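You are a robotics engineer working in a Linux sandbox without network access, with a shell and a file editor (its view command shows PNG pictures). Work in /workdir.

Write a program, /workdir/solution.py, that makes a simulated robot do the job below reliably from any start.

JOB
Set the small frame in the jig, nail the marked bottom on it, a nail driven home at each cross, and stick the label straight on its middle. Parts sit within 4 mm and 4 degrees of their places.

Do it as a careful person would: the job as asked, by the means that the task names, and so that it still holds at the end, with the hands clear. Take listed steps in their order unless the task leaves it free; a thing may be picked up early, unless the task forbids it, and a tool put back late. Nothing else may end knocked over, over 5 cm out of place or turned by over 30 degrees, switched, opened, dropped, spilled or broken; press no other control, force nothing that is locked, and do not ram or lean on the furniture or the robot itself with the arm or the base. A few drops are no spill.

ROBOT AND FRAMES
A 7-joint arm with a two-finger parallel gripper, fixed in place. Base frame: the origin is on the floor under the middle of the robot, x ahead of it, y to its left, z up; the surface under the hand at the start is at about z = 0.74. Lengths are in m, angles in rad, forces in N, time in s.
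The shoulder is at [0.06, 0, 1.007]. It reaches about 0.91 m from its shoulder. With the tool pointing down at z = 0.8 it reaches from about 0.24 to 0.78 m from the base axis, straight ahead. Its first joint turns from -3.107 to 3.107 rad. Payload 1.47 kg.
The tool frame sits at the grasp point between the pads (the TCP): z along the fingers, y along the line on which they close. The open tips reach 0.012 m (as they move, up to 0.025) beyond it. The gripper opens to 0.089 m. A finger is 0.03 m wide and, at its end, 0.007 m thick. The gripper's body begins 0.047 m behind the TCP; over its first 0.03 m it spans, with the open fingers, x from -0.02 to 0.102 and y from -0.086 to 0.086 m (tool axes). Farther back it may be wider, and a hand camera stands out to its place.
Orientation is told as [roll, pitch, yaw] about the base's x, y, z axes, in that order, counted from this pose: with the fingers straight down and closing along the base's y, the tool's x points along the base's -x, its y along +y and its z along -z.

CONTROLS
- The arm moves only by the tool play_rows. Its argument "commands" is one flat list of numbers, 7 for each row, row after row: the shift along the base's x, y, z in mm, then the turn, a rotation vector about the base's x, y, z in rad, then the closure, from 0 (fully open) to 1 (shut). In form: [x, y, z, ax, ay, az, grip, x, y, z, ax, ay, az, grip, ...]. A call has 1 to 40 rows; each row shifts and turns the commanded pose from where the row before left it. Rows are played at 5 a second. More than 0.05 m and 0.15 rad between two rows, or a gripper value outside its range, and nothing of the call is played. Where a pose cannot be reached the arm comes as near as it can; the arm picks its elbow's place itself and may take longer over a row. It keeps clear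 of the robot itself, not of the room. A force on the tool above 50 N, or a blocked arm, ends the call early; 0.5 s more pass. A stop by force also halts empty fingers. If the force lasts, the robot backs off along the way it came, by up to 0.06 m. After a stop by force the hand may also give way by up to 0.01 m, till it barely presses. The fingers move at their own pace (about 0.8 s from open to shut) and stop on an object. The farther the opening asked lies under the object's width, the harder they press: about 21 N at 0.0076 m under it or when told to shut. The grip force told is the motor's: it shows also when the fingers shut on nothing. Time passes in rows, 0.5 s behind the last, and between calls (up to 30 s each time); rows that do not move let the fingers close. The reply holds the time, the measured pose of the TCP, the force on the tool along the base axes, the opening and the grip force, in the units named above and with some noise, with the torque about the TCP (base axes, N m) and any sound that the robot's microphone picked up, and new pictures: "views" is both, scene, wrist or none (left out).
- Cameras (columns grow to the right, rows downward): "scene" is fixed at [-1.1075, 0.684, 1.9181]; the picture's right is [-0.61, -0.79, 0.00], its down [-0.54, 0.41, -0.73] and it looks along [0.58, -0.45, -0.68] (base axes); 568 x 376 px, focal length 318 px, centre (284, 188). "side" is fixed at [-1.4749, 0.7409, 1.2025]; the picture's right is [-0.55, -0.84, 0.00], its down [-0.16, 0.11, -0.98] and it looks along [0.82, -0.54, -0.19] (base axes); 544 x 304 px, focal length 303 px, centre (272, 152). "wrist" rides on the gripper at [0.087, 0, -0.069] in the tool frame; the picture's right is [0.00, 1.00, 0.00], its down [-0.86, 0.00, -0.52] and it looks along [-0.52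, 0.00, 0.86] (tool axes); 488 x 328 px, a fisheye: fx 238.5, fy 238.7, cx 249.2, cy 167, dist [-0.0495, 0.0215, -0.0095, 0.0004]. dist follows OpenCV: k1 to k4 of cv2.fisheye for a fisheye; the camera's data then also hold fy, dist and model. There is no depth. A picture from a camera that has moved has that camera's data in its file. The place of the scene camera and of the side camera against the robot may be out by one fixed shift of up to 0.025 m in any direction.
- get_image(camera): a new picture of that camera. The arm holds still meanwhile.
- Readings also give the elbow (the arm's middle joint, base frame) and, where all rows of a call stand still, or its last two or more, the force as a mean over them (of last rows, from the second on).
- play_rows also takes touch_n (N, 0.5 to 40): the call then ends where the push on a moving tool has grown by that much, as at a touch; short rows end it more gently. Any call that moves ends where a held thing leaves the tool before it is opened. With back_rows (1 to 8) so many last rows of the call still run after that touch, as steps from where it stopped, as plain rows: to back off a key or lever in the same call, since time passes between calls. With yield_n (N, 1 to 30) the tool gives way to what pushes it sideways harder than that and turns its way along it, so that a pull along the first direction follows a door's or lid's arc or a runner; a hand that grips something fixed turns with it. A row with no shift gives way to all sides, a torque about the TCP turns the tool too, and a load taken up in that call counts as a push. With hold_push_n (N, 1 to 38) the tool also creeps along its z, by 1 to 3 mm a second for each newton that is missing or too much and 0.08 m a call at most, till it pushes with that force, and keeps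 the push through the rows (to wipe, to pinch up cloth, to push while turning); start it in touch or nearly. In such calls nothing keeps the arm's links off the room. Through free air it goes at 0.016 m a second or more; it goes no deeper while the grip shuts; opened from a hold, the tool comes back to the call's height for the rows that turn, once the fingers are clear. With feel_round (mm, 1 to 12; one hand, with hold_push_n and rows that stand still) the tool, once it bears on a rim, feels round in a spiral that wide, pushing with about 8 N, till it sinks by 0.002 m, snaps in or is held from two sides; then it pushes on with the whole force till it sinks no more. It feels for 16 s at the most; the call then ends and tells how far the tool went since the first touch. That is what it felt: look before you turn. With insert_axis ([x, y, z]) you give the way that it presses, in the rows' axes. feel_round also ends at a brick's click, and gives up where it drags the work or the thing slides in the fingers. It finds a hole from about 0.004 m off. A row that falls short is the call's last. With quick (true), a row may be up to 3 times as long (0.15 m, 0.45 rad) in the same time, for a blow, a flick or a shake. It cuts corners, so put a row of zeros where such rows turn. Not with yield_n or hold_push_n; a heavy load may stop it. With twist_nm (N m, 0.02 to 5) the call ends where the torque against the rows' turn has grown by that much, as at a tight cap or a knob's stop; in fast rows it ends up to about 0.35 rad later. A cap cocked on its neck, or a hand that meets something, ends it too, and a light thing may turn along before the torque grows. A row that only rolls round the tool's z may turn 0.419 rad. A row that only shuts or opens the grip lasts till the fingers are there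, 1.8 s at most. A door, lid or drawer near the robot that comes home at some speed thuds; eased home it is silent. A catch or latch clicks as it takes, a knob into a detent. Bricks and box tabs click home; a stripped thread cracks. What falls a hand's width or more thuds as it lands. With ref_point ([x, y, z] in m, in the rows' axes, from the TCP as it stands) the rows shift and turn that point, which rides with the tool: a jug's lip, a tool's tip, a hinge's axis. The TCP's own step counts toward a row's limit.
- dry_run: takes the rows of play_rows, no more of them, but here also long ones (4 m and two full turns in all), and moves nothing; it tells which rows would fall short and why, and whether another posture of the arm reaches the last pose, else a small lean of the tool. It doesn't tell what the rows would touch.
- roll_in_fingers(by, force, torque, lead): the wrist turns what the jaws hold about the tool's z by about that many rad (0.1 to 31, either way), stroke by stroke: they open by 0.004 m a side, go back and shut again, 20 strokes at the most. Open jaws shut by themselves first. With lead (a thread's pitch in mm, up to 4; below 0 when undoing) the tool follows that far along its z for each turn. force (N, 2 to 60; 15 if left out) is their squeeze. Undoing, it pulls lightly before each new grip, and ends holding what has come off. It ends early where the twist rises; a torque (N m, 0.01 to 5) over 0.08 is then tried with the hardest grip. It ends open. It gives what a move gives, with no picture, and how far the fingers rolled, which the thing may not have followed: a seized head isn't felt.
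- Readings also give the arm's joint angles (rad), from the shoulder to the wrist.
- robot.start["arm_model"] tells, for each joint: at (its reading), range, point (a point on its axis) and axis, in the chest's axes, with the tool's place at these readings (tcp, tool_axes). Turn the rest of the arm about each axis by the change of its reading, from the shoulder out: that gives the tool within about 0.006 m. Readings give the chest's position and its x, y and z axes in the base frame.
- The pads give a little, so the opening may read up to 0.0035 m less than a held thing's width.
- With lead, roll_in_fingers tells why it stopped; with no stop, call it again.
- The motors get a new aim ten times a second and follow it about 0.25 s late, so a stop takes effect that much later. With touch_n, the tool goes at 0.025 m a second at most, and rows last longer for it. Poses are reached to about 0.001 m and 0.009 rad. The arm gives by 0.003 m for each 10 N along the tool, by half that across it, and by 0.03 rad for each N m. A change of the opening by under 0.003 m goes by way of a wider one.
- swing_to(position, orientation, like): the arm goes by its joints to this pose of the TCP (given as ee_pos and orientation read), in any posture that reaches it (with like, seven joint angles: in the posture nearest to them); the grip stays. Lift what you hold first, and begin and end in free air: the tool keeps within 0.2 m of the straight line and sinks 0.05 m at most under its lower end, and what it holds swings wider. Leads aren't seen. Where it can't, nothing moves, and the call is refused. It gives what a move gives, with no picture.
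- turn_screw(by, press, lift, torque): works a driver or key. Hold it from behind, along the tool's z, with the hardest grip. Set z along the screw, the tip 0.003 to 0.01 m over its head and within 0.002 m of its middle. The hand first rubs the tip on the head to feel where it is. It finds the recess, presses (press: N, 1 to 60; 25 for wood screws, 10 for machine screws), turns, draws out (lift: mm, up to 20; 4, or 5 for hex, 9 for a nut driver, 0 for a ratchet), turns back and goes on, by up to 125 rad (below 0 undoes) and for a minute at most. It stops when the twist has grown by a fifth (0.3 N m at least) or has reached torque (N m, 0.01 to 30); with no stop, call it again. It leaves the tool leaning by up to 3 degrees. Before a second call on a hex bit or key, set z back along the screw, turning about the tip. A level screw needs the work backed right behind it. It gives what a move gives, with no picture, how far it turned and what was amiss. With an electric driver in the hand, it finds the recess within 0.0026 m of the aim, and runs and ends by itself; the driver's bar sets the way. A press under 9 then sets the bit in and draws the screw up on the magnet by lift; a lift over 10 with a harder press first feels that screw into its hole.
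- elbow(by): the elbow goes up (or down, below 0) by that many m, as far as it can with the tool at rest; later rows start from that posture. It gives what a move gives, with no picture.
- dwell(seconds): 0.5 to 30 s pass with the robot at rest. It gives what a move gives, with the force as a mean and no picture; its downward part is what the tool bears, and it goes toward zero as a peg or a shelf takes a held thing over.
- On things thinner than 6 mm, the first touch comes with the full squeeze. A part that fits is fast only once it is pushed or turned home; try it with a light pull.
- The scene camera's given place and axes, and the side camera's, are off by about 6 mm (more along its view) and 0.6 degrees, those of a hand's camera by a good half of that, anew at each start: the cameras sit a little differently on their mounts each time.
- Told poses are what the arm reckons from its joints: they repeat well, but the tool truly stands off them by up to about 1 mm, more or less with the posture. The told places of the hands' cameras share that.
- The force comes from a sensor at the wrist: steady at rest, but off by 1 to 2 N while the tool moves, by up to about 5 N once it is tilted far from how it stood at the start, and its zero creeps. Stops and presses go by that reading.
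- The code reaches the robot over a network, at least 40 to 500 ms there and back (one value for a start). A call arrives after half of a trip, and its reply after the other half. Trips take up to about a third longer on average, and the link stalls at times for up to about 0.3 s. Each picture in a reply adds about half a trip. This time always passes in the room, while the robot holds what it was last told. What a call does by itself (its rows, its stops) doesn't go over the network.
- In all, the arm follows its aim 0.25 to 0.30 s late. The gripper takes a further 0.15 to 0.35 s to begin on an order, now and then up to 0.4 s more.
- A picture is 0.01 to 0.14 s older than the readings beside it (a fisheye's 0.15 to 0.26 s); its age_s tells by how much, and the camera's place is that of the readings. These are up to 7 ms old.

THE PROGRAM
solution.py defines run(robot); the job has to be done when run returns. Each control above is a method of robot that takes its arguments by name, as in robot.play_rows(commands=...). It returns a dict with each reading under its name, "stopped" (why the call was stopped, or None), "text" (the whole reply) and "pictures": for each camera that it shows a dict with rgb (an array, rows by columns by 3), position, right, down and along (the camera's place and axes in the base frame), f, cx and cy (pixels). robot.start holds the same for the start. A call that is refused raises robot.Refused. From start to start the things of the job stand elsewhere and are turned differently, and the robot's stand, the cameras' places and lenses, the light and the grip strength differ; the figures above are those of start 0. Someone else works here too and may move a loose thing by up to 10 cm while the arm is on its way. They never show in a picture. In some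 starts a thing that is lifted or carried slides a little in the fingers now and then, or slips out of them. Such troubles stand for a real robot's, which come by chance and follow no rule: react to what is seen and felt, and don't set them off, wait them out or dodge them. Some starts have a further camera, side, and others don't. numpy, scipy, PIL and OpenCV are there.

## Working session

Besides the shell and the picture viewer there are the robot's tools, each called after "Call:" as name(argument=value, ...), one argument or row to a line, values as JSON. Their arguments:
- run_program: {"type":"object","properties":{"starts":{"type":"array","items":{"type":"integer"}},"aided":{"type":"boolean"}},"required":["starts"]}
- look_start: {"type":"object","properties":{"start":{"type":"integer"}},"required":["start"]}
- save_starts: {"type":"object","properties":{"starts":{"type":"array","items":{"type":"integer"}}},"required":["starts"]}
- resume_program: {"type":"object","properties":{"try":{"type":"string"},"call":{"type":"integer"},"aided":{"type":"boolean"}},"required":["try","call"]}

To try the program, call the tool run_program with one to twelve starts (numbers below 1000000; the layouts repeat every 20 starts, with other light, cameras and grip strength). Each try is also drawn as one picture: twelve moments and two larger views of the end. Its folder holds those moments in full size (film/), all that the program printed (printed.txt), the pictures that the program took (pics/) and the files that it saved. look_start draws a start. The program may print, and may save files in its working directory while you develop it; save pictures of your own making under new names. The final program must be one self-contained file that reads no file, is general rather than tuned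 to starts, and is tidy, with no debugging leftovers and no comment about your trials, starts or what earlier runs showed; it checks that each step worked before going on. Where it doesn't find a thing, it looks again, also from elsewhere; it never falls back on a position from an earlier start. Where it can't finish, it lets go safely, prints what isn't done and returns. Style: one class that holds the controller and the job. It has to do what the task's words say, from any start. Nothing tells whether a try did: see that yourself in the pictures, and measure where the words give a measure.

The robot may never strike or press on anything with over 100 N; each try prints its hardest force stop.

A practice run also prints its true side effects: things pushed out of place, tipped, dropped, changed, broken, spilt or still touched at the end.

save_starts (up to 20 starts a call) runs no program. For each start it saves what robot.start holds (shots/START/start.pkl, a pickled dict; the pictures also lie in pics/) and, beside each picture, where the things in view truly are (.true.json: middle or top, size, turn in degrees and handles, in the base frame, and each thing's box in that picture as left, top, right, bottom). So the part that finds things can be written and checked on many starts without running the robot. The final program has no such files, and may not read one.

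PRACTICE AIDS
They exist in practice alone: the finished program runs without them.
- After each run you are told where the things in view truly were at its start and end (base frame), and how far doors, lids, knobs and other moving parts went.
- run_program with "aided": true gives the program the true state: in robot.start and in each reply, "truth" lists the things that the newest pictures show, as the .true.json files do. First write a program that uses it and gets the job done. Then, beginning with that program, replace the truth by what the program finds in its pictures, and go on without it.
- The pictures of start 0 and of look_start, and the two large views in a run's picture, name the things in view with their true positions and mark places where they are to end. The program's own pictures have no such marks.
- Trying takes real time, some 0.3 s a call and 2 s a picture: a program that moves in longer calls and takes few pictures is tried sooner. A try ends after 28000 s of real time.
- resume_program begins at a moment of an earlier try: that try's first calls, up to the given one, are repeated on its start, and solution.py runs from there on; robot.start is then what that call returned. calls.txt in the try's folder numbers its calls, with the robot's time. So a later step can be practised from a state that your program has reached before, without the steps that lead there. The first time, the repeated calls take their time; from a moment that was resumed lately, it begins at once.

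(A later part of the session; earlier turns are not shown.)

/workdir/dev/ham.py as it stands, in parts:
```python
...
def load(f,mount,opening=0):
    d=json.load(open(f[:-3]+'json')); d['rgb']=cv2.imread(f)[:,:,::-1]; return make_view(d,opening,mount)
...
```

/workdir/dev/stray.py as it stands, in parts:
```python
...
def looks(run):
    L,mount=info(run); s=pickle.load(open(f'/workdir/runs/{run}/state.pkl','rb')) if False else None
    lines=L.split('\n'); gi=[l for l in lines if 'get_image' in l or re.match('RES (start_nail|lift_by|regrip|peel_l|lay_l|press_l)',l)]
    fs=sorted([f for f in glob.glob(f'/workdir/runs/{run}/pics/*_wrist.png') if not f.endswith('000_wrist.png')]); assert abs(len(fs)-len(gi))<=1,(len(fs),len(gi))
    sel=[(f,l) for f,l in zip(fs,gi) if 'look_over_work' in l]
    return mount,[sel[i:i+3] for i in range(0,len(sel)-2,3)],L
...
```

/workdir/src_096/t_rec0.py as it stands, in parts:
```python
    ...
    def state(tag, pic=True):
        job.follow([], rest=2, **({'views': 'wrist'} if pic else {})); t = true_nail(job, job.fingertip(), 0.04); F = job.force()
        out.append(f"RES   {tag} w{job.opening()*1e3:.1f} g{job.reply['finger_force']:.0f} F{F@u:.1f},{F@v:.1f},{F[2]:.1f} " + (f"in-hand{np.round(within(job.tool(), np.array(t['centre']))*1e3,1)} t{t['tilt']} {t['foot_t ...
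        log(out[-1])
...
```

```bash
cd /workdir; cat src/c_motion.py src/d_parts.py src/f_label.py src/z_run.py
```

```text
class TrayJob:
    """The arm's controller and the steps of the job. A step that fails raises RuntimeError."""

    def __init__(self, robot):
        self.robot = robot
        self.reply = robot.start
        self.model = {key: np.array(value) for key, value in robot.start["arm_model"].items()}
        self.chest = np.array(robot.start["chest position"])
        self.shoulder = self.chest + self.model["point"][0]
        self.aim = self.tool()
        self.closure = 0.0
        self.mount = np.zeros(6)
        self.bench = 0.74
        self.jig = self.bottom = self.block = None
        self.overview, self.tidy_views = [], []
        self.holes = list(HOLES)
        self.nails = {}
        self.missed = []
        self.unloaded = np.zeros(3)

    # Readings and moves

    def tool(self):
        axes = Rotation.from_euler("xyz", self.reply["orientation"]).as_matrix() @ TOOL_DOWN
        return np.array(self.reply["ee_pos"]), axes

    def force(self):
        return np.array(self.reply.get("mean force", self.reply["force"]))

    def opening(self):
        return self.reply["gripper_width"]

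    def outward(self, point):
        """The heading from the shoulder to a point."""
        return heading(point - self.shoulder)

    def rows(self, poses, step):
        """The rows that lead from the commanded pose through these poses."""
        rows, (position, axes) = [], self.aim
        for pose in poses:
            shift, rotation = pose[0] - position, turn_between(axes, pose[1])
            count = int(max(np.linalg.norm(shift) / step, np.linalg.norm(rotation) / 0.14)) + 1
            rows += [[*(1000 * shift / count), *(rotation / count), self.closure]] * count
            position, axes = pose
        return rows

    def follow(self, poses, step=0.045, rest=0, **options):
        """Moves through poses, then rests for some rows. Tells whether nothing stopped it."""
        rows = self.rows(poses, step) + [[0, 0, 0, 0, 0, 0, self.closure]] * rest
        for first in range(0, len(rows), 40):
            commands = [float(value) for row in rows[first:first + 40] for value in row]
            self.reply = self.robot.play_rows(commands=commands, **options)
            if self.reply["stopped"]:
                self.aim = self.tool()
                return False
        self.aim = poses[-1] if poses else self.aim
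        return True

    def move(self, position, axes=None, **options):
        return self.follow([(position, self.aim[1] if axes is None else axes)], **options)

    def shift(self, by, **options):
        return self.move(self.aim[0] + by, **options)

    def rest(self, rows=3):
        self.follow([], rest=rows)

    def settle(self, position, axes=None, step=0.02):
        """Moves to a pose in free air and takes out what the arm is left off by."""
        axes = self.aim[1] if axes is None else axes
        self.move(position, axes, step=step, rest=2)
        if (np.linalg.norm(self.tool()[0] - position) > 0.0012
                or np.linalg.norm(turn_between(self.tool()[1], axes)) > 0.012):
            self.aim = self.tool()
            self.move(position, axes, rest=2)
        if np.linalg.norm(self.tool()[0] - position) > 0.004:
            raise RuntimeError("the arm does not reach where it has to go")

    def travel(self, position, axes=None, height=0.15):
        """Goes up to a height over the bench, across, and down. The camera never turns inward."""
        axes = self.aim[1] if axes is None else axes
        self.aim = self.tool()
        here = self.aim[0]
        top = max(self.bench + height, min(here[2], position[2]))
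        start, end = (np.r_[point[:2], max(point[2], top)] for point in (here, position))
        way = [(start, self.aim[1]), (end, axes), (position, axes)]
        if np.linalg.norm(turn_between(self.aim[1], axes)) > 2:
            way.insert(1, ((start + end) / 2, pointing_down(self.outward(end))))
        return self.follow(way, rest=2)

    def fingers(self, opening):
        """Sets the opening, and waits until the fingers are there or press on something."""
        self.closure = 1 - opening / FULL_OPENING
        self.rest(1)
        for _ in range(5):
            before = self.opening()
            self.rest(2)
            steady = abs(self.opening() - before) < 0.0006
            if steady and (abs(self.opening() - opening) < 0.002 or self.reply["finger_force"] > 12):
                return

    def touch(self, by, force=1.5, step=0.001):
        """Moves slowly by this much at most. Tells whether the tool met something on the way."""
        met = not self.shift(by, step=step, touch_n=force)
        self.rest(2)
        return met

    def push(self):
        """The force on the tool, less what it read in free air."""
        return self.force() - self.unloaded

    def bear(self, more, shift=0.0, **options):
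        """Changes the work's push on the tool by this force, allowing for how the arm gives."""
        (_, axes), jacobian = self.kinematics(np.array(self.reply["joint angles"]))
        give = jacobian @ (more @ jacobian[:3] / JOINT_STIFFNESS)
        position = self.aim[0] + shift - give[:3] - axes @ (TOOL_GIVE * (more @ axes))
        return self.move(position, turn(-give[3:]) @ self.aim[1], step=0.006, rest=2, **options)

    def feel_height(self, point, axes):
        """The height of the surface near a point, felt with the shut fingertips."""
        self.travel(point + (FINGERTIP + 0.007) * UP, axes, height=0.1)
        if not self.touch(-0.014 * UP):
            raise RuntimeError("a surface is not where it was seen")
        height = self.tool()[0][2] - FINGERTIP
        self.shift(0.02 * UP)
        return height

    # Postures

    def kinematics(self, joints):
        """The tool's pose at these joint angles, and how it shifts and turns with each of them."""
        model = self.model
        origin, axes, pivots, hinges = self.chest, np.eye(3), [], []
        for point, axis, angle in zip(model["point"], model["axis"], joints - model["at"]):
            pivots.append(origin + axes @ point)
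            hinges.append(axes @ axis)
            axes = axes @ turn(axis, angle)
            origin = pivots[-1] - axes @ point
        tcp = origin + axes @ model["tcp"]
        jacobian = np.hstack([np.cross(hinges, tcp - pivots), hinges]).T
        return (tcp, axes @ model["tool_axes"].T), jacobian

    def joints_for(self, pose, joints):
        """The joint angles, starting from the given ones, that come nearest to a pose."""
        weights = np.repeat([1, 0.3], 3)
        for _ in range(40):
            (tcp, axes), jacobian = self.kinematics(joints)
            error = weights * np.r_[pose[0] - tcp, turn_between(axes, pose[1])]
            if np.linalg.norm(error) < 0.001:
                break
            jacobian = weights[:, None] * jacobian
            change = jacobian.T @ np.linalg.solve(jacobian @ jacobian.T + 1e-4 * np.eye(6), error)
            change /= max(1, np.abs(change).max() / 0.3)
            joints = np.clip(joints + change, *self.model["range"].T)
        return joints

    def swing(self, pose, joints):
        """Goes to a pose in the posture nearest to these joint angles, part of the way by rows if need be."""
        angles = Rotation.from_matrix(pose[1] @ TOOL_DOWN).as_euler("xyz")
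        for share in (0.4, 0.6, 1.0, 1.0):
            try:
                self.reply = self.robot.swing_to(
                    position=pose[0].tolist(), orientation=angles.tolist(), like=joints.tolist())
                break
            except self.robot.Refused:
                position, axes = self.aim
                self.move(position + share * (pose[0] - position) + 0.03 * UP,
                          turn(turn_between(axes, pose[1]), share) @ axes, rest=2)
        self.aim = self.tool()

    def stand_upright(self, yaw):
        """Swings, high over the bench, to the posture for working from above toward yaw."""
        self.move(np.r_[self.aim[0][:2], max(self.aim[0][2], self.bench + 0.2)])
        position = np.r_[(self.shoulder + 0.45 * level(yaw))[:2], self.bench + 0.3]
        pose = (position, pointing_down(yaw))
        self.swing(pose, self.joints_for(pose, np.array([yaw, 0, 0, 1.9, 0, 1.2, 0])))

    # Looking

    def look(self):
        picture = self.robot.get_image(camera="wrist")["pictures"]["wrist"]
        return make_view(picture, self.opening(), self.mount)

    def look_at(self, point, distance, yaw, pitch):
        """A picture with the point a little above its middle, clear of the fingers."""
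        axes = pointing_down(yaw, pitch)
        self.travel(point - axes @ (CAMERA_AXES @ [0, -0.25 * distance, distance] + CAMERA_PLACE), axes)
        return self.look()

    def look_down_on(self, point, distance=0.38):
        pitch = np.clip(2.5 * (np.linalg.norm((point - self.shoulder)[:2]) - 0.47), 0.1, 0.7)
        return self.look_at(point, distance, self.outward(point), pitch)

    def survey(self):
        """Pictures of the bench on both sides of the jig."""
        return [self.look_down_on(at(self.jig, x, y))
                for x, y in ((0.3, 0.03), (0, -0.03), (-0.28, -0.06))]

    def find_jig(self):
        """Finds the jig, and from views of it the bench's height and how the camera is mounted."""
        ahead = self.outward(self.aim[0])
        self.stand_upright(ahead)
        self.fingers(0)
        for yaw in ahead + np.array([0, 0.5, -0.5, -1.0, 1.0, 1.5, -1.5]):
            centre = np.r_[(self.shoulder + 0.5 * level(yaw))[:2], self.bench + JIG.height]
            self.jig = search([self.look_down_on(centre)], JIG, centre, 0.3, yaw - np.pi / 2, "xyzw", 0.55)
            if self.jig is None:
                continue
            away = heading(self.jig[1][:, 1])
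            views = [self.look_at(at(self.jig, x, 0, 0.02), 0.27, away + side, pitch)
                     for x, side, pitch in ((0, 0, 0.45), (0.1, -1.0, 0.2), (0, -1.9, -0.2),
                                            (0, 0, -0.1), (0, 1.9, -0.2), (-0.1, 1.0, 0.2))]
            self.overview = self.survey()
            pose, share, mount = fit(views + self.overview, JIG, self.jig, "xyzw",
                                     (10, 8, 6, 4, 3, 2, 1.5), self.mount)
            if share > 0.6:
                self.jig, self.mount, self.bench = pose, mount, pose[0][2] - JIG.height
                return
        raise RuntimeError("the jig was not found")

    def spot(self, views, part, near, reach, raised=0.0):
        """The pose of a part that the views show near a point, or None."""
        centre = np.r_[near[:2], self.bench + part.height + raised]
        return search(views, part, centre, reach, heading(self.jig[1][:, 0]), "xyzw",
                      tilts=(0.15, 0.45) if part is FRAME else ())

    def still_lies(self, part, pose):
        """Whether a look from where the hand stands shows a part at this pose."""
        seen, share, _ = fit([self.look()], part, pose, "xyzw", (3, 2, 1.5))
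        return share > 0.7 and np.linalg.norm(seen[0] - pose[0]) < 0.008

    def locate(self, part, near=None, raised=0.0):
        """Looks at a part from two sides, and searches the bench if it is not where expected."""
        for attempt in range(3):
            rough = None
            if near is None or attempt:
                if attempt:
                    self.overview = self.survey()
                rough = self.spot(self.overview, part, self.jig[0], 0.55)
                if rough is None:
                    continue
                near, raised = rough[0], max(0, rough[0][2] - self.bench - part.height)
            target = np.r_[near[:2], self.bench + part.height + raised]
            across = level(self.outward(near) + np.pi / 2)
            views = [self.look_down_on(target + side * across, 0.22) for side in (0.06, -0.06)]
            pose = self.spot(views, part, near, 0.11, raised)
            if pose is not None:
                return fit(views, part, pose, "xyzuvw", (3, 2, 1.5))[0]
            if rough is not None:
                pose, share, _ = fit(views, part, rough, "xyzuvw")
                if share > 0.6:
                    return pose
        raise RuntimeError(f"the {part.name} was not found")

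    # The frame

    def is_seated(self, pose, height):
        """Whether a part lies square and level in the jig, with its top this high over the plate."""
        position, axes = relative(self.jig, pose)
        return (np.all(np.abs(position - [0, 0, height]) < [0.0025, 0.003, 0.003])
                and np.linalg.norm(turn_between(np.eye(3), axes)) < 0.025)

    def set_frame(self):
        frame = self.locate(FRAME)
        for aside in (0, 0, 0, 0.04, -0.04, 0, 0.04, -0.04):
            grip = self.take_frame(frame, aside)
            if grip is not None:
                self.lower_frame(grip)
            self.fingers(0.03)
            self.shift(-0.07 * self.aim[1][:, 2])
            self.fingers(0)
            frame = (self.locate(FRAME, at(self.tool(), y=-0.055)) if grip is None
                     else self.locate(FRAME, self.jig[0], JIG.height))
            if self.is_seated(frame, FRAME.height):
                return
        raise RuntimeError("the frame does not sit in the jig")

    def take_frame(self, frame, aside):
        """Carries the frame over the jig by its near wall. Returns its pose in the tool's, or None."""
        self.fingers(0.034)
        position, axes = combine(frame, (np.array([aside, -0.055, FINGERTIP - 0.027]), pointing_down(0)))
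        self.travel(position - 0.05 * axes[:, 2], axes)
        if not self.still_lies(FRAME, frame):
            return None
        if not self.move(position, step=0.005, touch_n=4, rest=2):
            return None
        self.fingers(0)
        if not 0.008 < self.opening() < 0.016:
            return None
        grip = relative(self.tool(), frame)
        above = self.carrying((at(self.jig, 0, -0.006, STOP_HEIGHT + 0.07), self.jig[1]), grip)
        lifted = np.r_[position[:2], max(above[0][2], position[2] + 0.04)]
        self.follow([(lifted, axes), (lifted, above[1]), above], step=0.022, rest=3)
        if self.opening() < 0.008:
            return None
        view = self.look()
        pose, _, _ = best([
            fit([view], FRAME, combine(self.tool(), (grip[0] + [0, 0, slid], grip[1])), "xyzuv", reaches)
            for slid in (0, 0.006, 0.012, 0.018) for reaches in (WIDE_REACHES, WIDE_REACHES[2:])])
        return relative(self.tool(), pose)

    @staticmethod
    def carrying(pose, grip):
        """The tool's pose that gives a held part this pose."""
        axes = pose[1] @ grip[1].T
        return pose[0] - axes @ grip[0], axes

    def lower_frame(self, grip):
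        """Dips one end between the stops, feels for the stop there, levels and lowers the frame."""
        along, away, _ = self.jig[1].T
        corner = np.array([FRAME.boxes[0][1], 0, -FRAME.height])
        grip = (at(grip, *corner), grip[1])
        start = at(self.jig, POCKET[0] - 0.005, -0.006, STOP_HEIGHT)
        tilted = self.jig[1] @ turn([0, 1, 0], 0.07)
        self.settle(*self.carrying((start + 0.008 * UP, tilted), grip))
        self.touch(-0.014 * UP, 3, 0.002)
        self.touch(0.009 * along, 1.5, 0.0005)
        corner = combine(self.tool(), grip)[0] - 0.001 * along
        self.aim = self.tool()
        self.move(*self.carrying((corner, self.jig[1]), grip), step=0.002)
        self.touch(-0.02 * UP, 4, 0.003)
        self.touch(0.012 * away, 3)
        self.shift(-0.001 * away)
        self.touch(-0.032 * UP, 5, 0.002)

    # The bottom

    def lay_bottom(self):
        bottom = self.locate(BOTTOM)
        for _ in range(3):
            laid = self.carry_bottom(bottom)
            self.stand_upright(self.outward(self.aim[0]))
            self.fingers(0)
            bottom = (self.locate(BOTTOM, self.jig[0], 0.013) if laid
                      else self.locate(BOTTOM, bottom[0]))
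            if np.linalg.norm(within(self.jig, bottom[0])[:2]) < 0.05:
                return self.square_bottom(bottom)
        raise RuntimeError("the bottom could not be brought to the jig")

    def carry_bottom(self, bottom):
        """Takes the bottom by its near edge and lets it down on the frame, far edge first."""
        width, thickness, depth = 2 * BOTTOM.boxes[0][3], -BOTTOM.boxes[0][4], 0.025

        def holding(edge, yaw, dip):
            axes = pointing_along(yaw, dip, 1)
            return edge + (depth - FINGERTIP) * axes[:, 2], axes

        yaw = heading(bottom[1][:, 1])
        joints = np.array([self.outward(bottom[0]) + 0.2, 0.1, 0.2, 2.1, -1.5, 0.8, 0.45])
        self.stand_upright(self.outward(bottom[0]))
        self.swing((at(bottom, 0, -0.13, 0.21), pointing_along(yaw, 0.5, 1)), joints)
        self.fingers(0.022)
        edge = at(bottom, 0, -width / 2, -thickness / 2)
        position, axes = holding(edge + 0.004 * UP, yaw, 0.3)
        self.move(position - 0.045 * level(yaw) + 0.08 * UP, axes, rest=2)
        if not self.still_lies(BOTTOM, bottom):
            return False
        self.settle(position - 0.045 * level(yaw))
        if self.move(position, step=0.005, touch_n=3):
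            self.move(*holding(edge + width * np.sin(0.13) * UP, yaw, 0.13), step=0.003)
            self.fingers(0)
        if not 0.003 < self.opening() < 0.01:
            self.fingers(0.022)
            self.move(position - 0.045 * level(yaw), step=0.01)
            self.shift(0.12 * UP)
            return False

        yaw, dip = heading(self.jig[1][:, 1]), 0.7
        rim = at(self.jig, 0, POCKET[1] - 0.024, FRAME.height)
        slope = pointing_along(yaw, dip, 1)
        near = rim - width * slope[:, 2] - thickness / 2 * slope[:, 1]
        self.shift(0.05 * UP, step=0.01)
        self.move(*holding(np.r_[self.aim[0][:2], near[2] + 0.035], yaw, dip), step=0.02)
        self.move(*holding(near + 0.03 * UP, yaw, dip), step=0.025, rest=2)
        if self.opening() < 0.003:
            return False
        self.touch(-0.04 * UP, 1.5, 0.002)
        self.let_down(yaw, dip, width)
        return True

    def let_down(self, yaw, dip, width):
        """With the far edge on the rim, lowers the near edge on the lower finger and draws it out."""
        axes = pointing_along(yaw, dip, 1)
        under = -np.sin(dip) * level(yaw) - np.cos(dip) * UP
        start = self.tool()[0]
        self.aim = self.tool()

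        def near_edge(angle):
            return width * (np.sin(angle) * UP - np.cos(angle) * level(yaw))

        opening = 0.034
        self.fingers(opening)
        base = start - near_edge(dip) - (opening - 0.006) / 2 * under
        self.follow([(base + near_edge(angle), axes) for angle in np.linspace(dip - 0.12, -0.03, 8)],
                    step=0.004)
        self.shift(-0.035 * level(yaw), step=0.005)
        self.shift(0.1 * UP)

    def square_bottom(self, bottom):
        """Pushes the bottom off an end stop and against the far stop, and feels that it lies flat."""
        along, away, _ = self.jig[1].T
        axes = pointing_down(heading(away))
        top = FRAME.height - BOTTOM.boxes[0][4]
        for _ in range(4):
            x, y, _ = within(self.jig, bottom[0])
            if abs(x) > 0.002:
                side = np.sign(x)
                self.travel(at(self.jig, x + side * 0.125, y, STOP_HEIGHT + 0.0015 + FINGERTIP), axes, 0.11)
                self.touch(-side * along * (abs(x) + 0.0125), 6, 0.002)
                self.shift(0.003 * side * along + 0.02 * UP)
            self.travel(at(self.jig, 0, y - 0.088, top - 0.008 + FINGERTIP), axes, 0.11)
            self.touch((0.02 - y) * away, 5, 0.002)
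            self.shift(-0.005 * away)
            heights = [self.feel_height(at(self.jig, x, 0, top), axes) for x in (-0.08, 0.08)]
            bottom = self.locate(BOTTOM, self.jig[0], 0.013)
            if self.is_seated(bottom, top) and np.ptp(heights) < 0.0018:
                self.bottom = (np.r_[bottom[0][:2], np.mean(heights)], turn(UP, heading(bottom[1][:, 0])))
                return
        raise RuntimeError("the bottom does not lie square on the frame")

    # The label

    def stick_label(self):
        self.stand_upright(self.outward(self.aim[0]))
        self.fingers(0)
        position, axes = self.locate(BOTTOM, self.jig[0], 0.013)
        self.bottom = (np.r_[position[:2], self.bottom[0][2]], turn(UP, heading(axes[:, 0])))
        label = None
        for _ in range(4):
            label = self.find_label(label)
            side = self.peel_label(label)
            if side is not None:
                self.lay_label(side)
                self.release_label()
                self.press_label()
                return self.check_label()
        raise RuntimeError("the label does not come off the feeder")

    def find_label(self, last):
        self.stand_upright(self.outward(self.aim[0]))
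        self.fingers(0)
        rough = last or self.spot(self.overview, LABEL, self.jig[0], 0.55)
        position, axes = self.locate(LABEL, rough and rough[0])
        return np.r_[position[:2], self.bench + LABEL.height], turn(UP, heading(axes[:, 0]))

    @staticmethod
    def pinching(label, dip, side, fold=0.0, gap=0.007):
        """The tool's pose with the label's near third between the fingertips.

        The rest of the label is folded up about its far edge by this angle.
        """
        axes = pointing_along(heading(label[1][:, 1]), dip, side)
        crease = at(label, 0, 0.03 - 0.04 * np.cos(fold), 0.04 * np.sin(fold) - 0.0005)
        return crease - (FINGERTIP + gap) * axes[:, 2], axes

    def peel_label(self, label):
        """Bends up the label's free end and pulls steadily. Returns the camera's side, or None."""
        away = label[1][:, 1]
        side = -1 if np.sin(heading(away) - self.outward(label[0])) > 0 else 1
        self.fingers(0.026)
        position, axes = self.pinching(label, PEEL_DIP, side)
        self.travel(position - 0.03 * away + 0.05 * UP, axes, height=0.18)
        self.unloaded = self.force()
        if not self.still_lies(LABEL, label):
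            return None
        position, axes = self.pinching(label, 0.55, side)
        self.move(position - 0.03 * away + 0.04 * UP, axes, step=0.02)
        self.settle(position - 0.03 * away)
        if self.move(position, step=0.005, touch_n=3):
            self.settle(position)
            self.fingers(0)
        if self.holds_label():
            self.follow([self.pinching(label, dip, side) for dip in np.linspace(0.7, PEEL_DIP, 4)],
                        step=0.005, rest=3)
            start, axes = self.tool()
            for _ in range(80):
                if not self.holds_label() or np.linalg.norm(self.tool()[0] - start) > 0.006:
                    break
                missing = PEEL_FORCE - self.push() @ axes[:, 2]
                self.shift(-axes[:, 2] * np.clip(missing / 3500, -0.0008, 0.0008), rest=4)
            else:
                self.fingers(0.026)
        if not self.holds_label():
            self.fingers(0.026)
        self.shift(0.04 * UP - 0.03 * away, step=0.01, rest=2)
        return side if self.holds_label() else None

    def holds_label(self):
        return 0.00015 < self.opening() < 0.001

    def lay_label(self, side):
        """Sets the label's far edge on the bottom, and lets it down as far as the crease."""
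        def holding(dip, fold):
            return self.pinching(self.bottom, dip, side, fold, PEELED_GAP)

        position, axes = holding(PEEL_DIP, PEEL_DIP)
        self.travel(position + 0.01 * UP, axes, height=0.185)
        self.settle(position + 0.006 * UP)
        if not self.holds_label():
            raise RuntimeError("the label fell from the fingers")
        self.unloaded = self.force()
        folds = [holding(PEEL_DIP, fold) for fold in np.linspace(PEEL_DIP, 0, 6)]
        self.follow(folds + [holding(dip, 0) for dip in np.linspace(PEEL_DIP, PRESS_DIP, 6)],
                    step=0.003, rest=3)

    def release_label(self):
        """Presses the laid part on with the far finger, and then draws the near one off the glue."""
        away = self.bottom[1][:, 1]
        self.fingers(0.012)
        self.shift(0.0055 * (np.sin(PRESS_DIP) * away + np.cos(PRESS_DIP) * UP), step=0.002, rest=2)
        self.touch(-0.008 * UP, 2)
        position, axes = self.aim
        for _ in range(3):
            self.bear((12 - self.push()[2]) * UP)
        self.move(position + 0.005 * UP, axes, step=0.004)
        self.fingers(0.026)
        self.shift(-0.04 * away, step=0.003)

    def press_label(self):
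        """Presses each part of the label down with the fingertips."""
        self.travel(at(self.bottom, z=FINGERTIP + 0.012), self.upright(), height=0.1)
        self.fingers(0)
        self.unloaded = self.force()
        for x in (0, 0.024, -0.024):
            for y in (0.02, 0, -0.02):
                above = at(self.bottom, x, y, FINGERTIP + 0.005)
                self.move(above, step=0.01, rest=1)
                self.bear(14 * UP, -0.005 * UP)
                self.rest(2)
                self.move(above, self.upright(), step=0.005)

    def check_label(self):
        across = self.bottom[1][:, 0]
        views = [self.look_down_on(self.bottom[0] + side * across, 0.22) for side in (0.04, -0.04)]
        warmth = top_view(views, fit(views, BOTTOM, self.bottom)[0], WARM, 0.05, 0.0005)[0]
        paper = warmth < (np.median(warmth[:, :10]) + np.median(warmth[80:120, 80:120])) / 2
        outlines, _ = cv2.findContours(paper.astype(np.uint8), cv2.RETR_EXTERNAL, cv2.CHAIN_APPROX_NONE)
        middle, size, angle = cv2.minAreaRect(max(outlines, key=cv2.contourArea))
        if (np.linalg.norm(np.subtract(middle, 100)) * 0.0005 > 0.004 or abs((angle + 45) % 90 - 45) > 4
                or abs(np.prod(size) * 0.0005 ** 2 - 0.07 * 0.06) > 0.0005):
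            raise RuntimeError("the label does not sit straight on the middle")

    # The job

    def let_go(self):
        """Sets down what the fingers hold, and takes the hand up."""
        self.aim = self.tool()
        if self.opening() > 0.002 and self.reply["finger_force"] > 10:
            self.touch(-0.2 * UP, 3, 0.004)
        self.fingers(min(self.opening() + 0.02, FULL_OPENING))
        self.shift(0.1 * UP, step=0.02)

    def run(self):
        steps = [("find the jig", self.find_jig), ("set the frame in the jig", self.set_frame),
                 ("lay the bottom on it", self.lay_bottom), ("nail the bottom on", self.nail_bottom),
                 ("stick the label on", self.stick_label)]
        for done, (_, step) in enumerate(steps):
            try:
                step()
            except (RuntimeError, self.robot.Refused) as reason:
                self.let_go()
                print(f"Stopped: {reason}. Not done: {', '.join(name for name, _ in steps[done:])}.")
                return
        print("The tray is nailed and labelled.")


def run(robot):
    TrayJob(robot).run()
```

```bash
cd /workdir; python3 - <<'E'
exec(open('/workdir/dev/stray.py').read().split("if __name__=='__main__':\n    rows")[0])
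mount,sets,L=looks('097_start1040')
for s in sets: print([os.path.basename(f) for f,_ in s], s[0][1][:150])
print(len(glob.glob('/workdir/runs/097_start1040/pics/*_wrist.png')))
print([l[:80] for l in L.split('\n') if l.startswith('RES')][:40])
s=pickle.load(open('/workdir/runs/097_start1040/state.pkl','rb')); print(s.keys())
E
cat src/proxy.py | sed -n 1,124p
```

```text
['1028_wrist.png', '1034_wrist.png', '116_wrist.png'] 122 look_over_work<nail_bottom get_image  | frame(0.1,1.2,775.0) y-0 t0 | bottom(0.1,1.2,801.0) y-0 t0 | label(319.0,149.0,816.0) y18 t0 | hammer(307.
['146_wrist.png', '150_wrist.png', '152_wrist.png'] 283 look_over_work<stray_nails get_image  | frame(-0.7,0.5,775.0) y-0 t0 | bottom(-2.1,0.5,801.0) y-0 t0 | nail(-82.7,55.7,810.0) y-1 t3 | nail(-84.1,
['159_wrist.png', '233_wrist.png', '238_wrist.png'] 309 look_over_work<stray_nails get_image  | frame(-0.7,0.5,775.0) y-0 t0 | bottom(-2.1,0.5,801.0) y-0 t0 | nail(-82.7,55.7,810.0) y-1 t3 | nail(-84.1,
['312_wrist.png', '320_wrist.png', '324_wrist.png'] 322 look_over_work<stray_nails get_image  | frame(-0.7,0.5,775.0) y-0 t0 | bottom(-2.1,0.5,801.0) y-0 t0 | nail(-82.7,55.7,810.0) y-1 t3 | nail(-84.1,
['328_wrist.png', '347_wrist.png', '352_wrist.png'] 348 look_over_work<stray_nails get_image  | frame(-0.7,0.5,775.0) y-0 t0 | bottom(-2.1,0.5,801.0) y-0 t0 | nail(-82.7,55.7,810.0) y-1 t3 | nail(-84.1,
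['356_wrist.png', '362_wrist.png', '366_wrist.png'] 361 look_over_work<stray_nails get_image  | frame(-0.7,0.5,775.0) y-0 t0 | bottom(-2.1,0.5,801.0) y-0 t0 | nail(-82.7,55.7,810.0) y-1 t3 | nail(-84.1,
['370_wrist.png', '389_wrist.png', '393_wrist.png'] 387 look_over_work<stray_nails get_image  | frame(-0.7,0.5,775.0) y-0 t0 | bottom(-2.1,0.5,801.0) y-0 t0 | nail(-82.7,55.7,810.0) y-1 t3 | nail(-84.1,
['397_wrist.png', '403_wrist.png', '407_wrist.png'] 400 look_over_work<stray_nails get_image  | frame(-0.7,0.5,775.0) y-0 t0 | bottom(-2.1,0.5,801.0) y-0 t0 | nail(-82.7,55.7,810.0) y-1 t3 | nail(-84.1,
['411_wrist.png', '430_wrist.png', '434_wrist.png'] 413 look_over_work<stray_nails get_image  | frame(-0.7,0.5,775.0) y-0 t0 | bottom(-2.1,0.5,801.0) y-0 t0 | nail(-82.7,55.7,810.0) y-1 t3 | nail(-84.1,
['439_wrist.png', '444_wrist.png', '448_wrist.png'] 426 look_over_work<stray_nails get_image  | frame(-0.7,0.5,775.0) y-0 t0 | bottom(-2.1,0.5,801.0) y-0 t0 | nail(-82.7,55.7,810.0) y-1 t3 | nail(-84.1,
['452_wrist.png', '458_wrist.png', '462_wrist.png'] 442 look_over_work<stray_nails get_image  | frame(-0.7,0.5,775.0) y-0 t0 | bottom(-2.1,0.5,801.0) y-0 t0 | nail(-82.7,55.7,810.0) y-1 t3 | nail(-84.1,
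['484_wrist.png', '492_wrist.png', '495_wrist.png'] 626 look_over_work<stray_nails get_image  | frame(-0.7,0.5,775.0) y-0 t0 | bottom(-2.1,0.5,801.0) y-0 t0 | nail(0.1,55.0,811.0) y4 t2 | nail(0.0,-53.9
['551_wrist.png', '600_wrist.png', '604_wrist.png'] 905 look_over_work<stray_nails get_image  | frame(-0.7,-0.9,775.0) y-0 t0 | bottom(-0.7,-0.9,801.0) y-0 t0 | label(319.0,149.0,816.0) y18 t0 | hammer(
['682_wrist.png', '684_wrist.png', '686_wrist.png'] 918 look_over_work<stray_nails get_image  | frame(-0.7,-0.9,775.0) y-0 t0 | bottom(-0.7,-0.9,801.0) y-0 t0 | label(319.0,149.0,816.0) y18 t0 | hammer(
['691_wrist.png', '693_wrist.png', '695_wrist.png'] 926 look_over_work<stray_nails get_image  | frame(-0.7,-0.9,775.0) y-0 t0 | bottom(-0.7,-0.9,801.0) y-0 t0 | label(319.0,149.0,816.0) y18 t0 | hammer(
['968_wrist.png', '970_wrist.png', '972_wrist.png'] 934 look_over_work<stray_nails get_image  | frame(-0.7,-0.9,775.0) y-0 t0 | bottom(-0.7,-0.9,801.0) y-0 t0 | label(319.0,149.0,816.0) y18 t0 | hammer(
['981_wrist.png', '983_wrist.png', '985_wrist.png'] 947 look_over_work<stray_nails get_image  | frame(-0.7,-0.9,775.0) y-0 t0 | bottom(-0.7,-0.9,801.0) y-0 t0 | label(319.0,149.0,816.0) y18 t0 | hammer(
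['992_wrist.png', '994_wrist.png', '998_wrist.png'] 960 look_over_work<stray_nails get_image  | frame(-0.7,-0.9,775.0) y-0 t0 | bottom(-0.7,-0.9,801.0) y-0 t0 | label(319.0,149.0,816.0) y18 t0 | hammer(
110
['RES   take_frame True', 'RES   carry_bottom True', 'RES parts 110 198.8', 'RES start_nail 64 calls t326 -> True w12.0 g0 None', 'RES start_nail 62 calls t425 -> True w12.0 g0 None', 'RES start_nail 3 calls t442 -> False w0.0 g23 None', "RES   stray_nails ['(-103.3,-75.8,752.4) y-108.0 t0.0', '(185.4,25.2,740.4) y6.0", 'RES lift_by_head 18 calls t484 -> None w0.0 g22 None', "RES   stray_nails ['(-104.0,-76.3,752.4) y-111.0 t0.0', '(186.0,25.1,740.4) y3.0", 'RES lift_by_head 5 calls t511 -> None w8.1 g0 (183.9,25.3,741.0) t88 [0.739, 0.7', "RES   stray_nails ['(-105.0,-81.0,752.4) y69.0 t0.0', '(185.9,25.2,740.4) y6.0 t", 'RES lift_by_head 18 calls t554 -> None w0.0 g22 None', "RES   stray_nails ['(-103.7,-79.6,752.4) y72.0 t0.0', '(184.9,25.2,740.4) y6.0 t", 'RES lift_by_head 5 calls t582 -> None w8.1 g0 (183.9,25.3,741.0) t88 [0.739, 0.7', "RES   stray_nails ['(-103.4,-76.3,752.4) y-108.0 t0.0', '(184.9,25.2,740.4) y6.0", 'RES lift_by_head 18 calls t627 -> None w0.0 g22 None', "RES   stray_nails ['(-103.2,-76.3,752.4) y-111.0 t0.0', '(185.4,25.0,740.4) y6.0", 'RES lift_by_head 5 calls t654 -> None w8.1 g0 (183.9,25.3,741.0) t88 [0.739, 0.7', "RES   stray_nails ['(-103.6,-76.0,752.4) y-108.0 t0.0', '(185.4,25.2,740.4) y3.0", 'RES lift_by_head 5 calls t680 -> None w8.1 g0 (-84.1,-54.6,810.0) t2 [0.797, 0.8', "RES   stray_nails ['(-103.2,-76.3,752.4) y-111.0 t0.0', '(184.9,24.9,740.4) y6.0", 'RES lift_by_head 5 calls t707 -> None w8.1 g0 (183.9,25.3,741.0) t88 [0.739, 0.7', "RES   stray_nails ['(-103.6,-76.0,752.4) y-108.0 t0.0', '(185.4,25.2,740.4) y3.0", "RES   stray_nails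 ['(184.5,24.9,740.4) y6.0 t0.0']", 'RES start_nail 39 calls t824 -> True w12.0 g0 None', 'RES start_nail 44 calls t897 -> True w12.0 g0 None', 'RES start_nail 68 calls t1004 -> True w12.0 g0 None', "RES   stray_nails ['(-104.2,-80.2,752.4) y72.0 t0.0', '(185.4,25.2,740.4) y3.0 t", 'RES   press_on [870.6 853.2]', 'RES   press_on [870.7 853.1]', 'RES   press_on [871.8 853. ]', 'RES   press_on [872.5 853.1]', 'RES   press_on [870.3 852.9]', 'RES   press_on [852.4 852.4]', "RES   stray_nails ['(85.7,73.6,752.4) y177.0 t0.0', '(184.5,25.0,740.4) y3.0 t0.", 'RES lift_by_head 5 calls t1453 -> None w8.1 g1 None', "RES   stray_nails ['(184.9,25.2,740.4) y6.0 t0.0']", "RES   stray_nails ['(184.9,25.2,740.4) y6.0 t0.0']", "RES   stray_nails ['(85.9,73.4,752.4) y174.0 t0.0', '(184.9,25.1,740.4) y6.0 t0.", 'RES lift_by_head 5 calls t1506 -> None w8.1 g1 None']
dict_keys(['model', 'chest', 'shoulder', 'aim', 'closure', 'mount', 'bench', 'jig', 'bottom', 'block', 'overview', 'tidy_views', 'holes', 'nails', 'missed', 'unloaded', 'joints'])


# ---- development only
import sys, pickle
np.set_printoptions(precision=4, suppress=True, linewidth=170)
LOG = []
def log(*a):
    LOG.append(' '.join(str(x) for x in a)); open('log.txt', 'w').write('\n'.join(LOG) + '\n')
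LOW = {'follow','move','shift','rest','settle','travel','fingers','run','look','swing','look_at','look_down_on','<listcomp>','call','main','<module>','load','do','g','bear','press'}
class Proxy:
    def __init__(s, robot):
        s.r = robot; s.start = robot.start; s.Refused = robot.Refused; s.job = None; s.n = 0; s.last = ''
        if 'arm_model' not in s.start:
            s.start = dict(robot.dwell(seconds=0.5)); s.start['arm_model'] = pickle.load(open('/workdir/shots/0/start.pkl', 'rb'))['arm_model']
    def rel(s, p):
        j = s.job.jig if s.job is not None and s.job.jig is not None else (np.zeros(3), np.eye(3))
        d = (np.array(p) - j[0] * [1, 1, 0]) @ j[1] * 1e3
        return f"({d[0]:.1f},{d[1]:.1f},{d[2]:.1f})", j
    def __getattr__(s, name):
        def call(**k):
            r = getattr(s.r, name)(**k); s.n += 1
            f = sys._getframe(1); who = []
            while f is not None and len(who) < 2:
                if f.f_code.co_name not in LOW and f.f_globals is globals(): who.append(f.f_code.co_name)
                f = f.f_back
            line = f"{s.n} {'<'.join(who)} "
            if 'ee_pos' in r:
                t, j = s.rel(r['ee_pos']); F = np.array(r.get('mean force', r['force'])) @ j[1]
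                line += f"t{r['time_s']:.0f} T{t} F({F[0]:.1f},{F[1]:.1f},{F[2]:.1f}) w{r['gripper_width']*1e3:.1f} g{r['finger_force']:.0f}"
                if "press_on" in who: line += f" e{(r['ee_pos'][2] - s.job.aim[0][2]) * 1e3:.1f}"
                if name == 'swing_to' or r['stopped']: line += f" q{np.round(r['joint angles'],2)} {(r['stopped'] or '')[:130]}"
                if r.get('heard'): line += f" HEARD {r['heard']}"
                for t in r.get('truth', []):
                    if 'nail' in t['name'] and np.linalg.norm(np.array(t['centre']) - r['ee_pos']) < 0.07 and t['centre'][2] > 0.78: line += f" n{s.rel(t['centre'])[0]}t{t['tilt']}z{t['foot_top_z'][0]}"
            else:
                line += name + ' ' + (r.get('text', '')[:300].replace('\n', '|') if name == 'dry_run' else '')
                for t in r.get('truth', []):
                    if any(n in t['name'] for n in SHOW) and not ('nail' in t['name'] and abs(t['centre'][2] - 0.774) < 0.002):
                        j = s.rel(t['centre']); line += f" | {t['name'].split()[-1]}{j[0]} y{t['yaw']-np.degrees(heading(j[1][1][:,0])):.0f} t{t['tilt']}"
            log(line)
            return r
        return call
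SHOW = ['frame', 'bottom', 'nail', 'paper']
def pose_text(px, pose):
    t, j = px.rel(pose[0]); return f"{t} y{np.degrees(heading(pose[1][:,0])-heading(j[1][:,0])):.1f} t{np.degrees(np.arccos(min(1,pose[1][2,2]))):.1f}"
def spy(px):
    g = globals(); fit0, search0 = g['fit'], g['search']
    def fit1(views, part, *a, **k):
        r = fit0(views, part, *a, **k); log(f"   fit {part.name} {pose_text(px, r[0])} share {r[1]:.2f}", '' if r[2] is None else r[2] * 1e3); return r
    def search1(views, part, *a, **k):
        r = search0(views, part, *a, **k); log(f"   search {part.name}", r and pose_text(px, r)); return r
    g['fit'], g['search'] = fit1, search1
def start(robot):
    px = Proxy(robot); px.job = TrayJob(px); spy(px); return px.job, px
def true_layout(job, robot):
    tr = {t['name']: t for t in robot.start['truth']}
    for t in robot.get_image(camera='scene')['truth']: tr[t['name']] = t
    b = tr['marked bottom']; R = turn(UP, np.radians(b['yaw']))
    job.jig = (np.r_[b['centre'][:2], 0.752] + R @ [0.2995, -0.0603, 0], R)
    return tr
def layout0(job):
    R = turn(UP, np.radians(-45)); job.jig = (np.array([0.154, 0.748, 0.752]) + R @ [0.2995, -0.0603, 0], R)
    job.closure = max(0, 1 - job.opening() / FULL_OPENING)
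def true_nail(job, near, within_=0.03):
    ts = [t for t in job.reply.get('truth', []) if 'nail' in t['name'] and np.linalg.norm((np.array(t['centre']) - near)[:2]) < within_]
    return min(ts, key=lambda t: np.linalg.norm((np.array(t['centre']) - near)[:2])) if ts else None
def fine(job, p, tol=0.00025):
    job.move(p, rest=2)
    for k in range(12):
        e = p - job.tool()[0]
        if abs(e[2]) < tol and np.linalg.norm(e) < 0.0012: break
        job.shift(e * 0.8, rest=1)
    job.aim = (p, job.aim[1])
def keep(job):
    pickle.dump({k: v for k, v in vars(job).items() if k not in ('robot', 'reply') and not callable(v)} | {'joints': job.reply['joint angles']}, open('state.pkl', 'wb'))
def restore(robot):
    import glob
    job, px = start(robot); here = job.tool()[0]
    for f in sorted(glob.glob('/workdir/runs/*/state.pkl'), reverse=True):
        s = pickle.load(open(f, 'rb'))
        if np.abs(np.array(s.pop('joints')) - robot.start['joint angles']).max() < 0.0015: vars(job).update(s); return job, px
    raise RuntimeError('no state')
def spy_nails(job, px, names):
    def spy_on(name):
        f = getattr(job, name)
        def g(*a):
            n0 = px.n; r = f(*a); job.follow([], rest=1, views='wrist'); tip = at(job.tool(), z=FINGERTIP); t = true_nail(job, tip, 0.03)
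            log(f"RES {name} {px.n - n0} calls t{job.reply['time_s']:.0f} ->", r if r is None or isinstance(r, bool) else 'ok', f"w{job.opening()*1e3:.1f} g{job.reply['finger_force']:.0f}", t and f"{px.rel(t['centre'])[0]} t{t['tilt']} {t['foot_top_z']} hand{np.round(within(job.tool(), np.array(t['centre']))*1e3,1)}")
            return r
        setattr(job, name, g)
    for name in names: spy_on(name)
DEBUG = False
class TimeUp(Exception): pass
def capped(job, px, limit):
    f = job.follow
    def g(*a, **k):
        if job.reply['time_s'] > limit: raise TimeUp()
        return f(*a, **k)
    job.follow = g
def spy_label(job, px):
    for name in ('peel_label', 'lay_label', 'press_label'):
        def wrap(f, name):
            def g(*a):
                r = f(*a); lab(job, px, f'{name} {r}'); return r
            return g
        setattr(job, name, wrap(getattr(job, name), name))
def lab(job, px, what):
    job.follow([], rest=1, views='wrist')
    for t in job.reply.get('truth', []):
        if t['name'].endswith('label') or 'bottom' in t['name']:
            j = px.rel(t['centre']); what += f" | {t['name']} {j[0]} y{t['yaw']-np.degrees(heading(j[1][1][:,0])):.0f} t{t['tilt']}"
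    log('RES', what)
Trouble = RuntimeError
def spy_more(job, px):
    def wrap(name, show):
        f = getattr(job, name)
        def g(*a):
            r = f(*a); log('RES  ', name, show(r, a)); return r
        setattr(job, name, g)
    wrap('stray_nails', lambda r, a: [pose_text(px, n) for n in r])
    wrap('press_on', lambda r, a: np.round(np.array(r) * 1e3, 1))
    wrap('take_frame', lambda r, a: r is not None)
    wrap('carry_bottom', lambda r, a: r)
    wrap('release_label', lambda r, a: lab(job, px, 'released'))
```

```bash
cd /workdir; sed -i "s|if not f.endswith('000_wrist.png')\]); assert|if not f.endswith('/000_wrist.png')],key=lambda f:int(os.path.basename(f).split('_')[0])); assert|" dev/stray.py; sed -i '1s/^/import os\n/' dev/stray.py; time python3 dev/stray5.py
```

```text
1
    [185.4  25.2 741.2] y6 False None 0.0s
17
    [ 84.2  73.7 753.2] y177 False None 0.1s
    [184.9  25.2 741.2] y6 False None 0.0s
    [254.  -71.  741.2] y-0 False (array([254., -77.]), array([ 0., -1.]), array([80., -0.])) 0.0s
    [254.  -71.  741.2] y80 False (array([254., -77.]), array([ 0., -1.]), array([ -3.5, -19.7])) 0.0s
    [169.    8.  741.2] y138 False None 0.0s
    [157.   27.  741.2] y90 False (array([157.,  27.]), array([ 1., -0.]), array([ 0., 95.])) 0.0s
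    [133.  -54.  753.2] y20 False None 0.0s
    [133.   10.  753.2] y90 False (array([143.,  10.]), array([ 1., -0.]), array([-0., 80.])) 0.0s
    [146.   -0.  741.2] y90 False (array([158.,  -0.]), array([ 1., -0.]), array([  0., 125.])) 0.0s
    [ 50.  -88.  753.2] y-0 False (array([  50., -100.]), array([ 0., -1.]), array([80., -0.])) 0.0s
    [178.  -20.  741.2] y88 False (array([166., -20.]), array([-1.,  0.]), array([ 2.3, 65. ])) 0.0s
real	0m8.238s
user	0m8.375s
sys	0m0.373s
```

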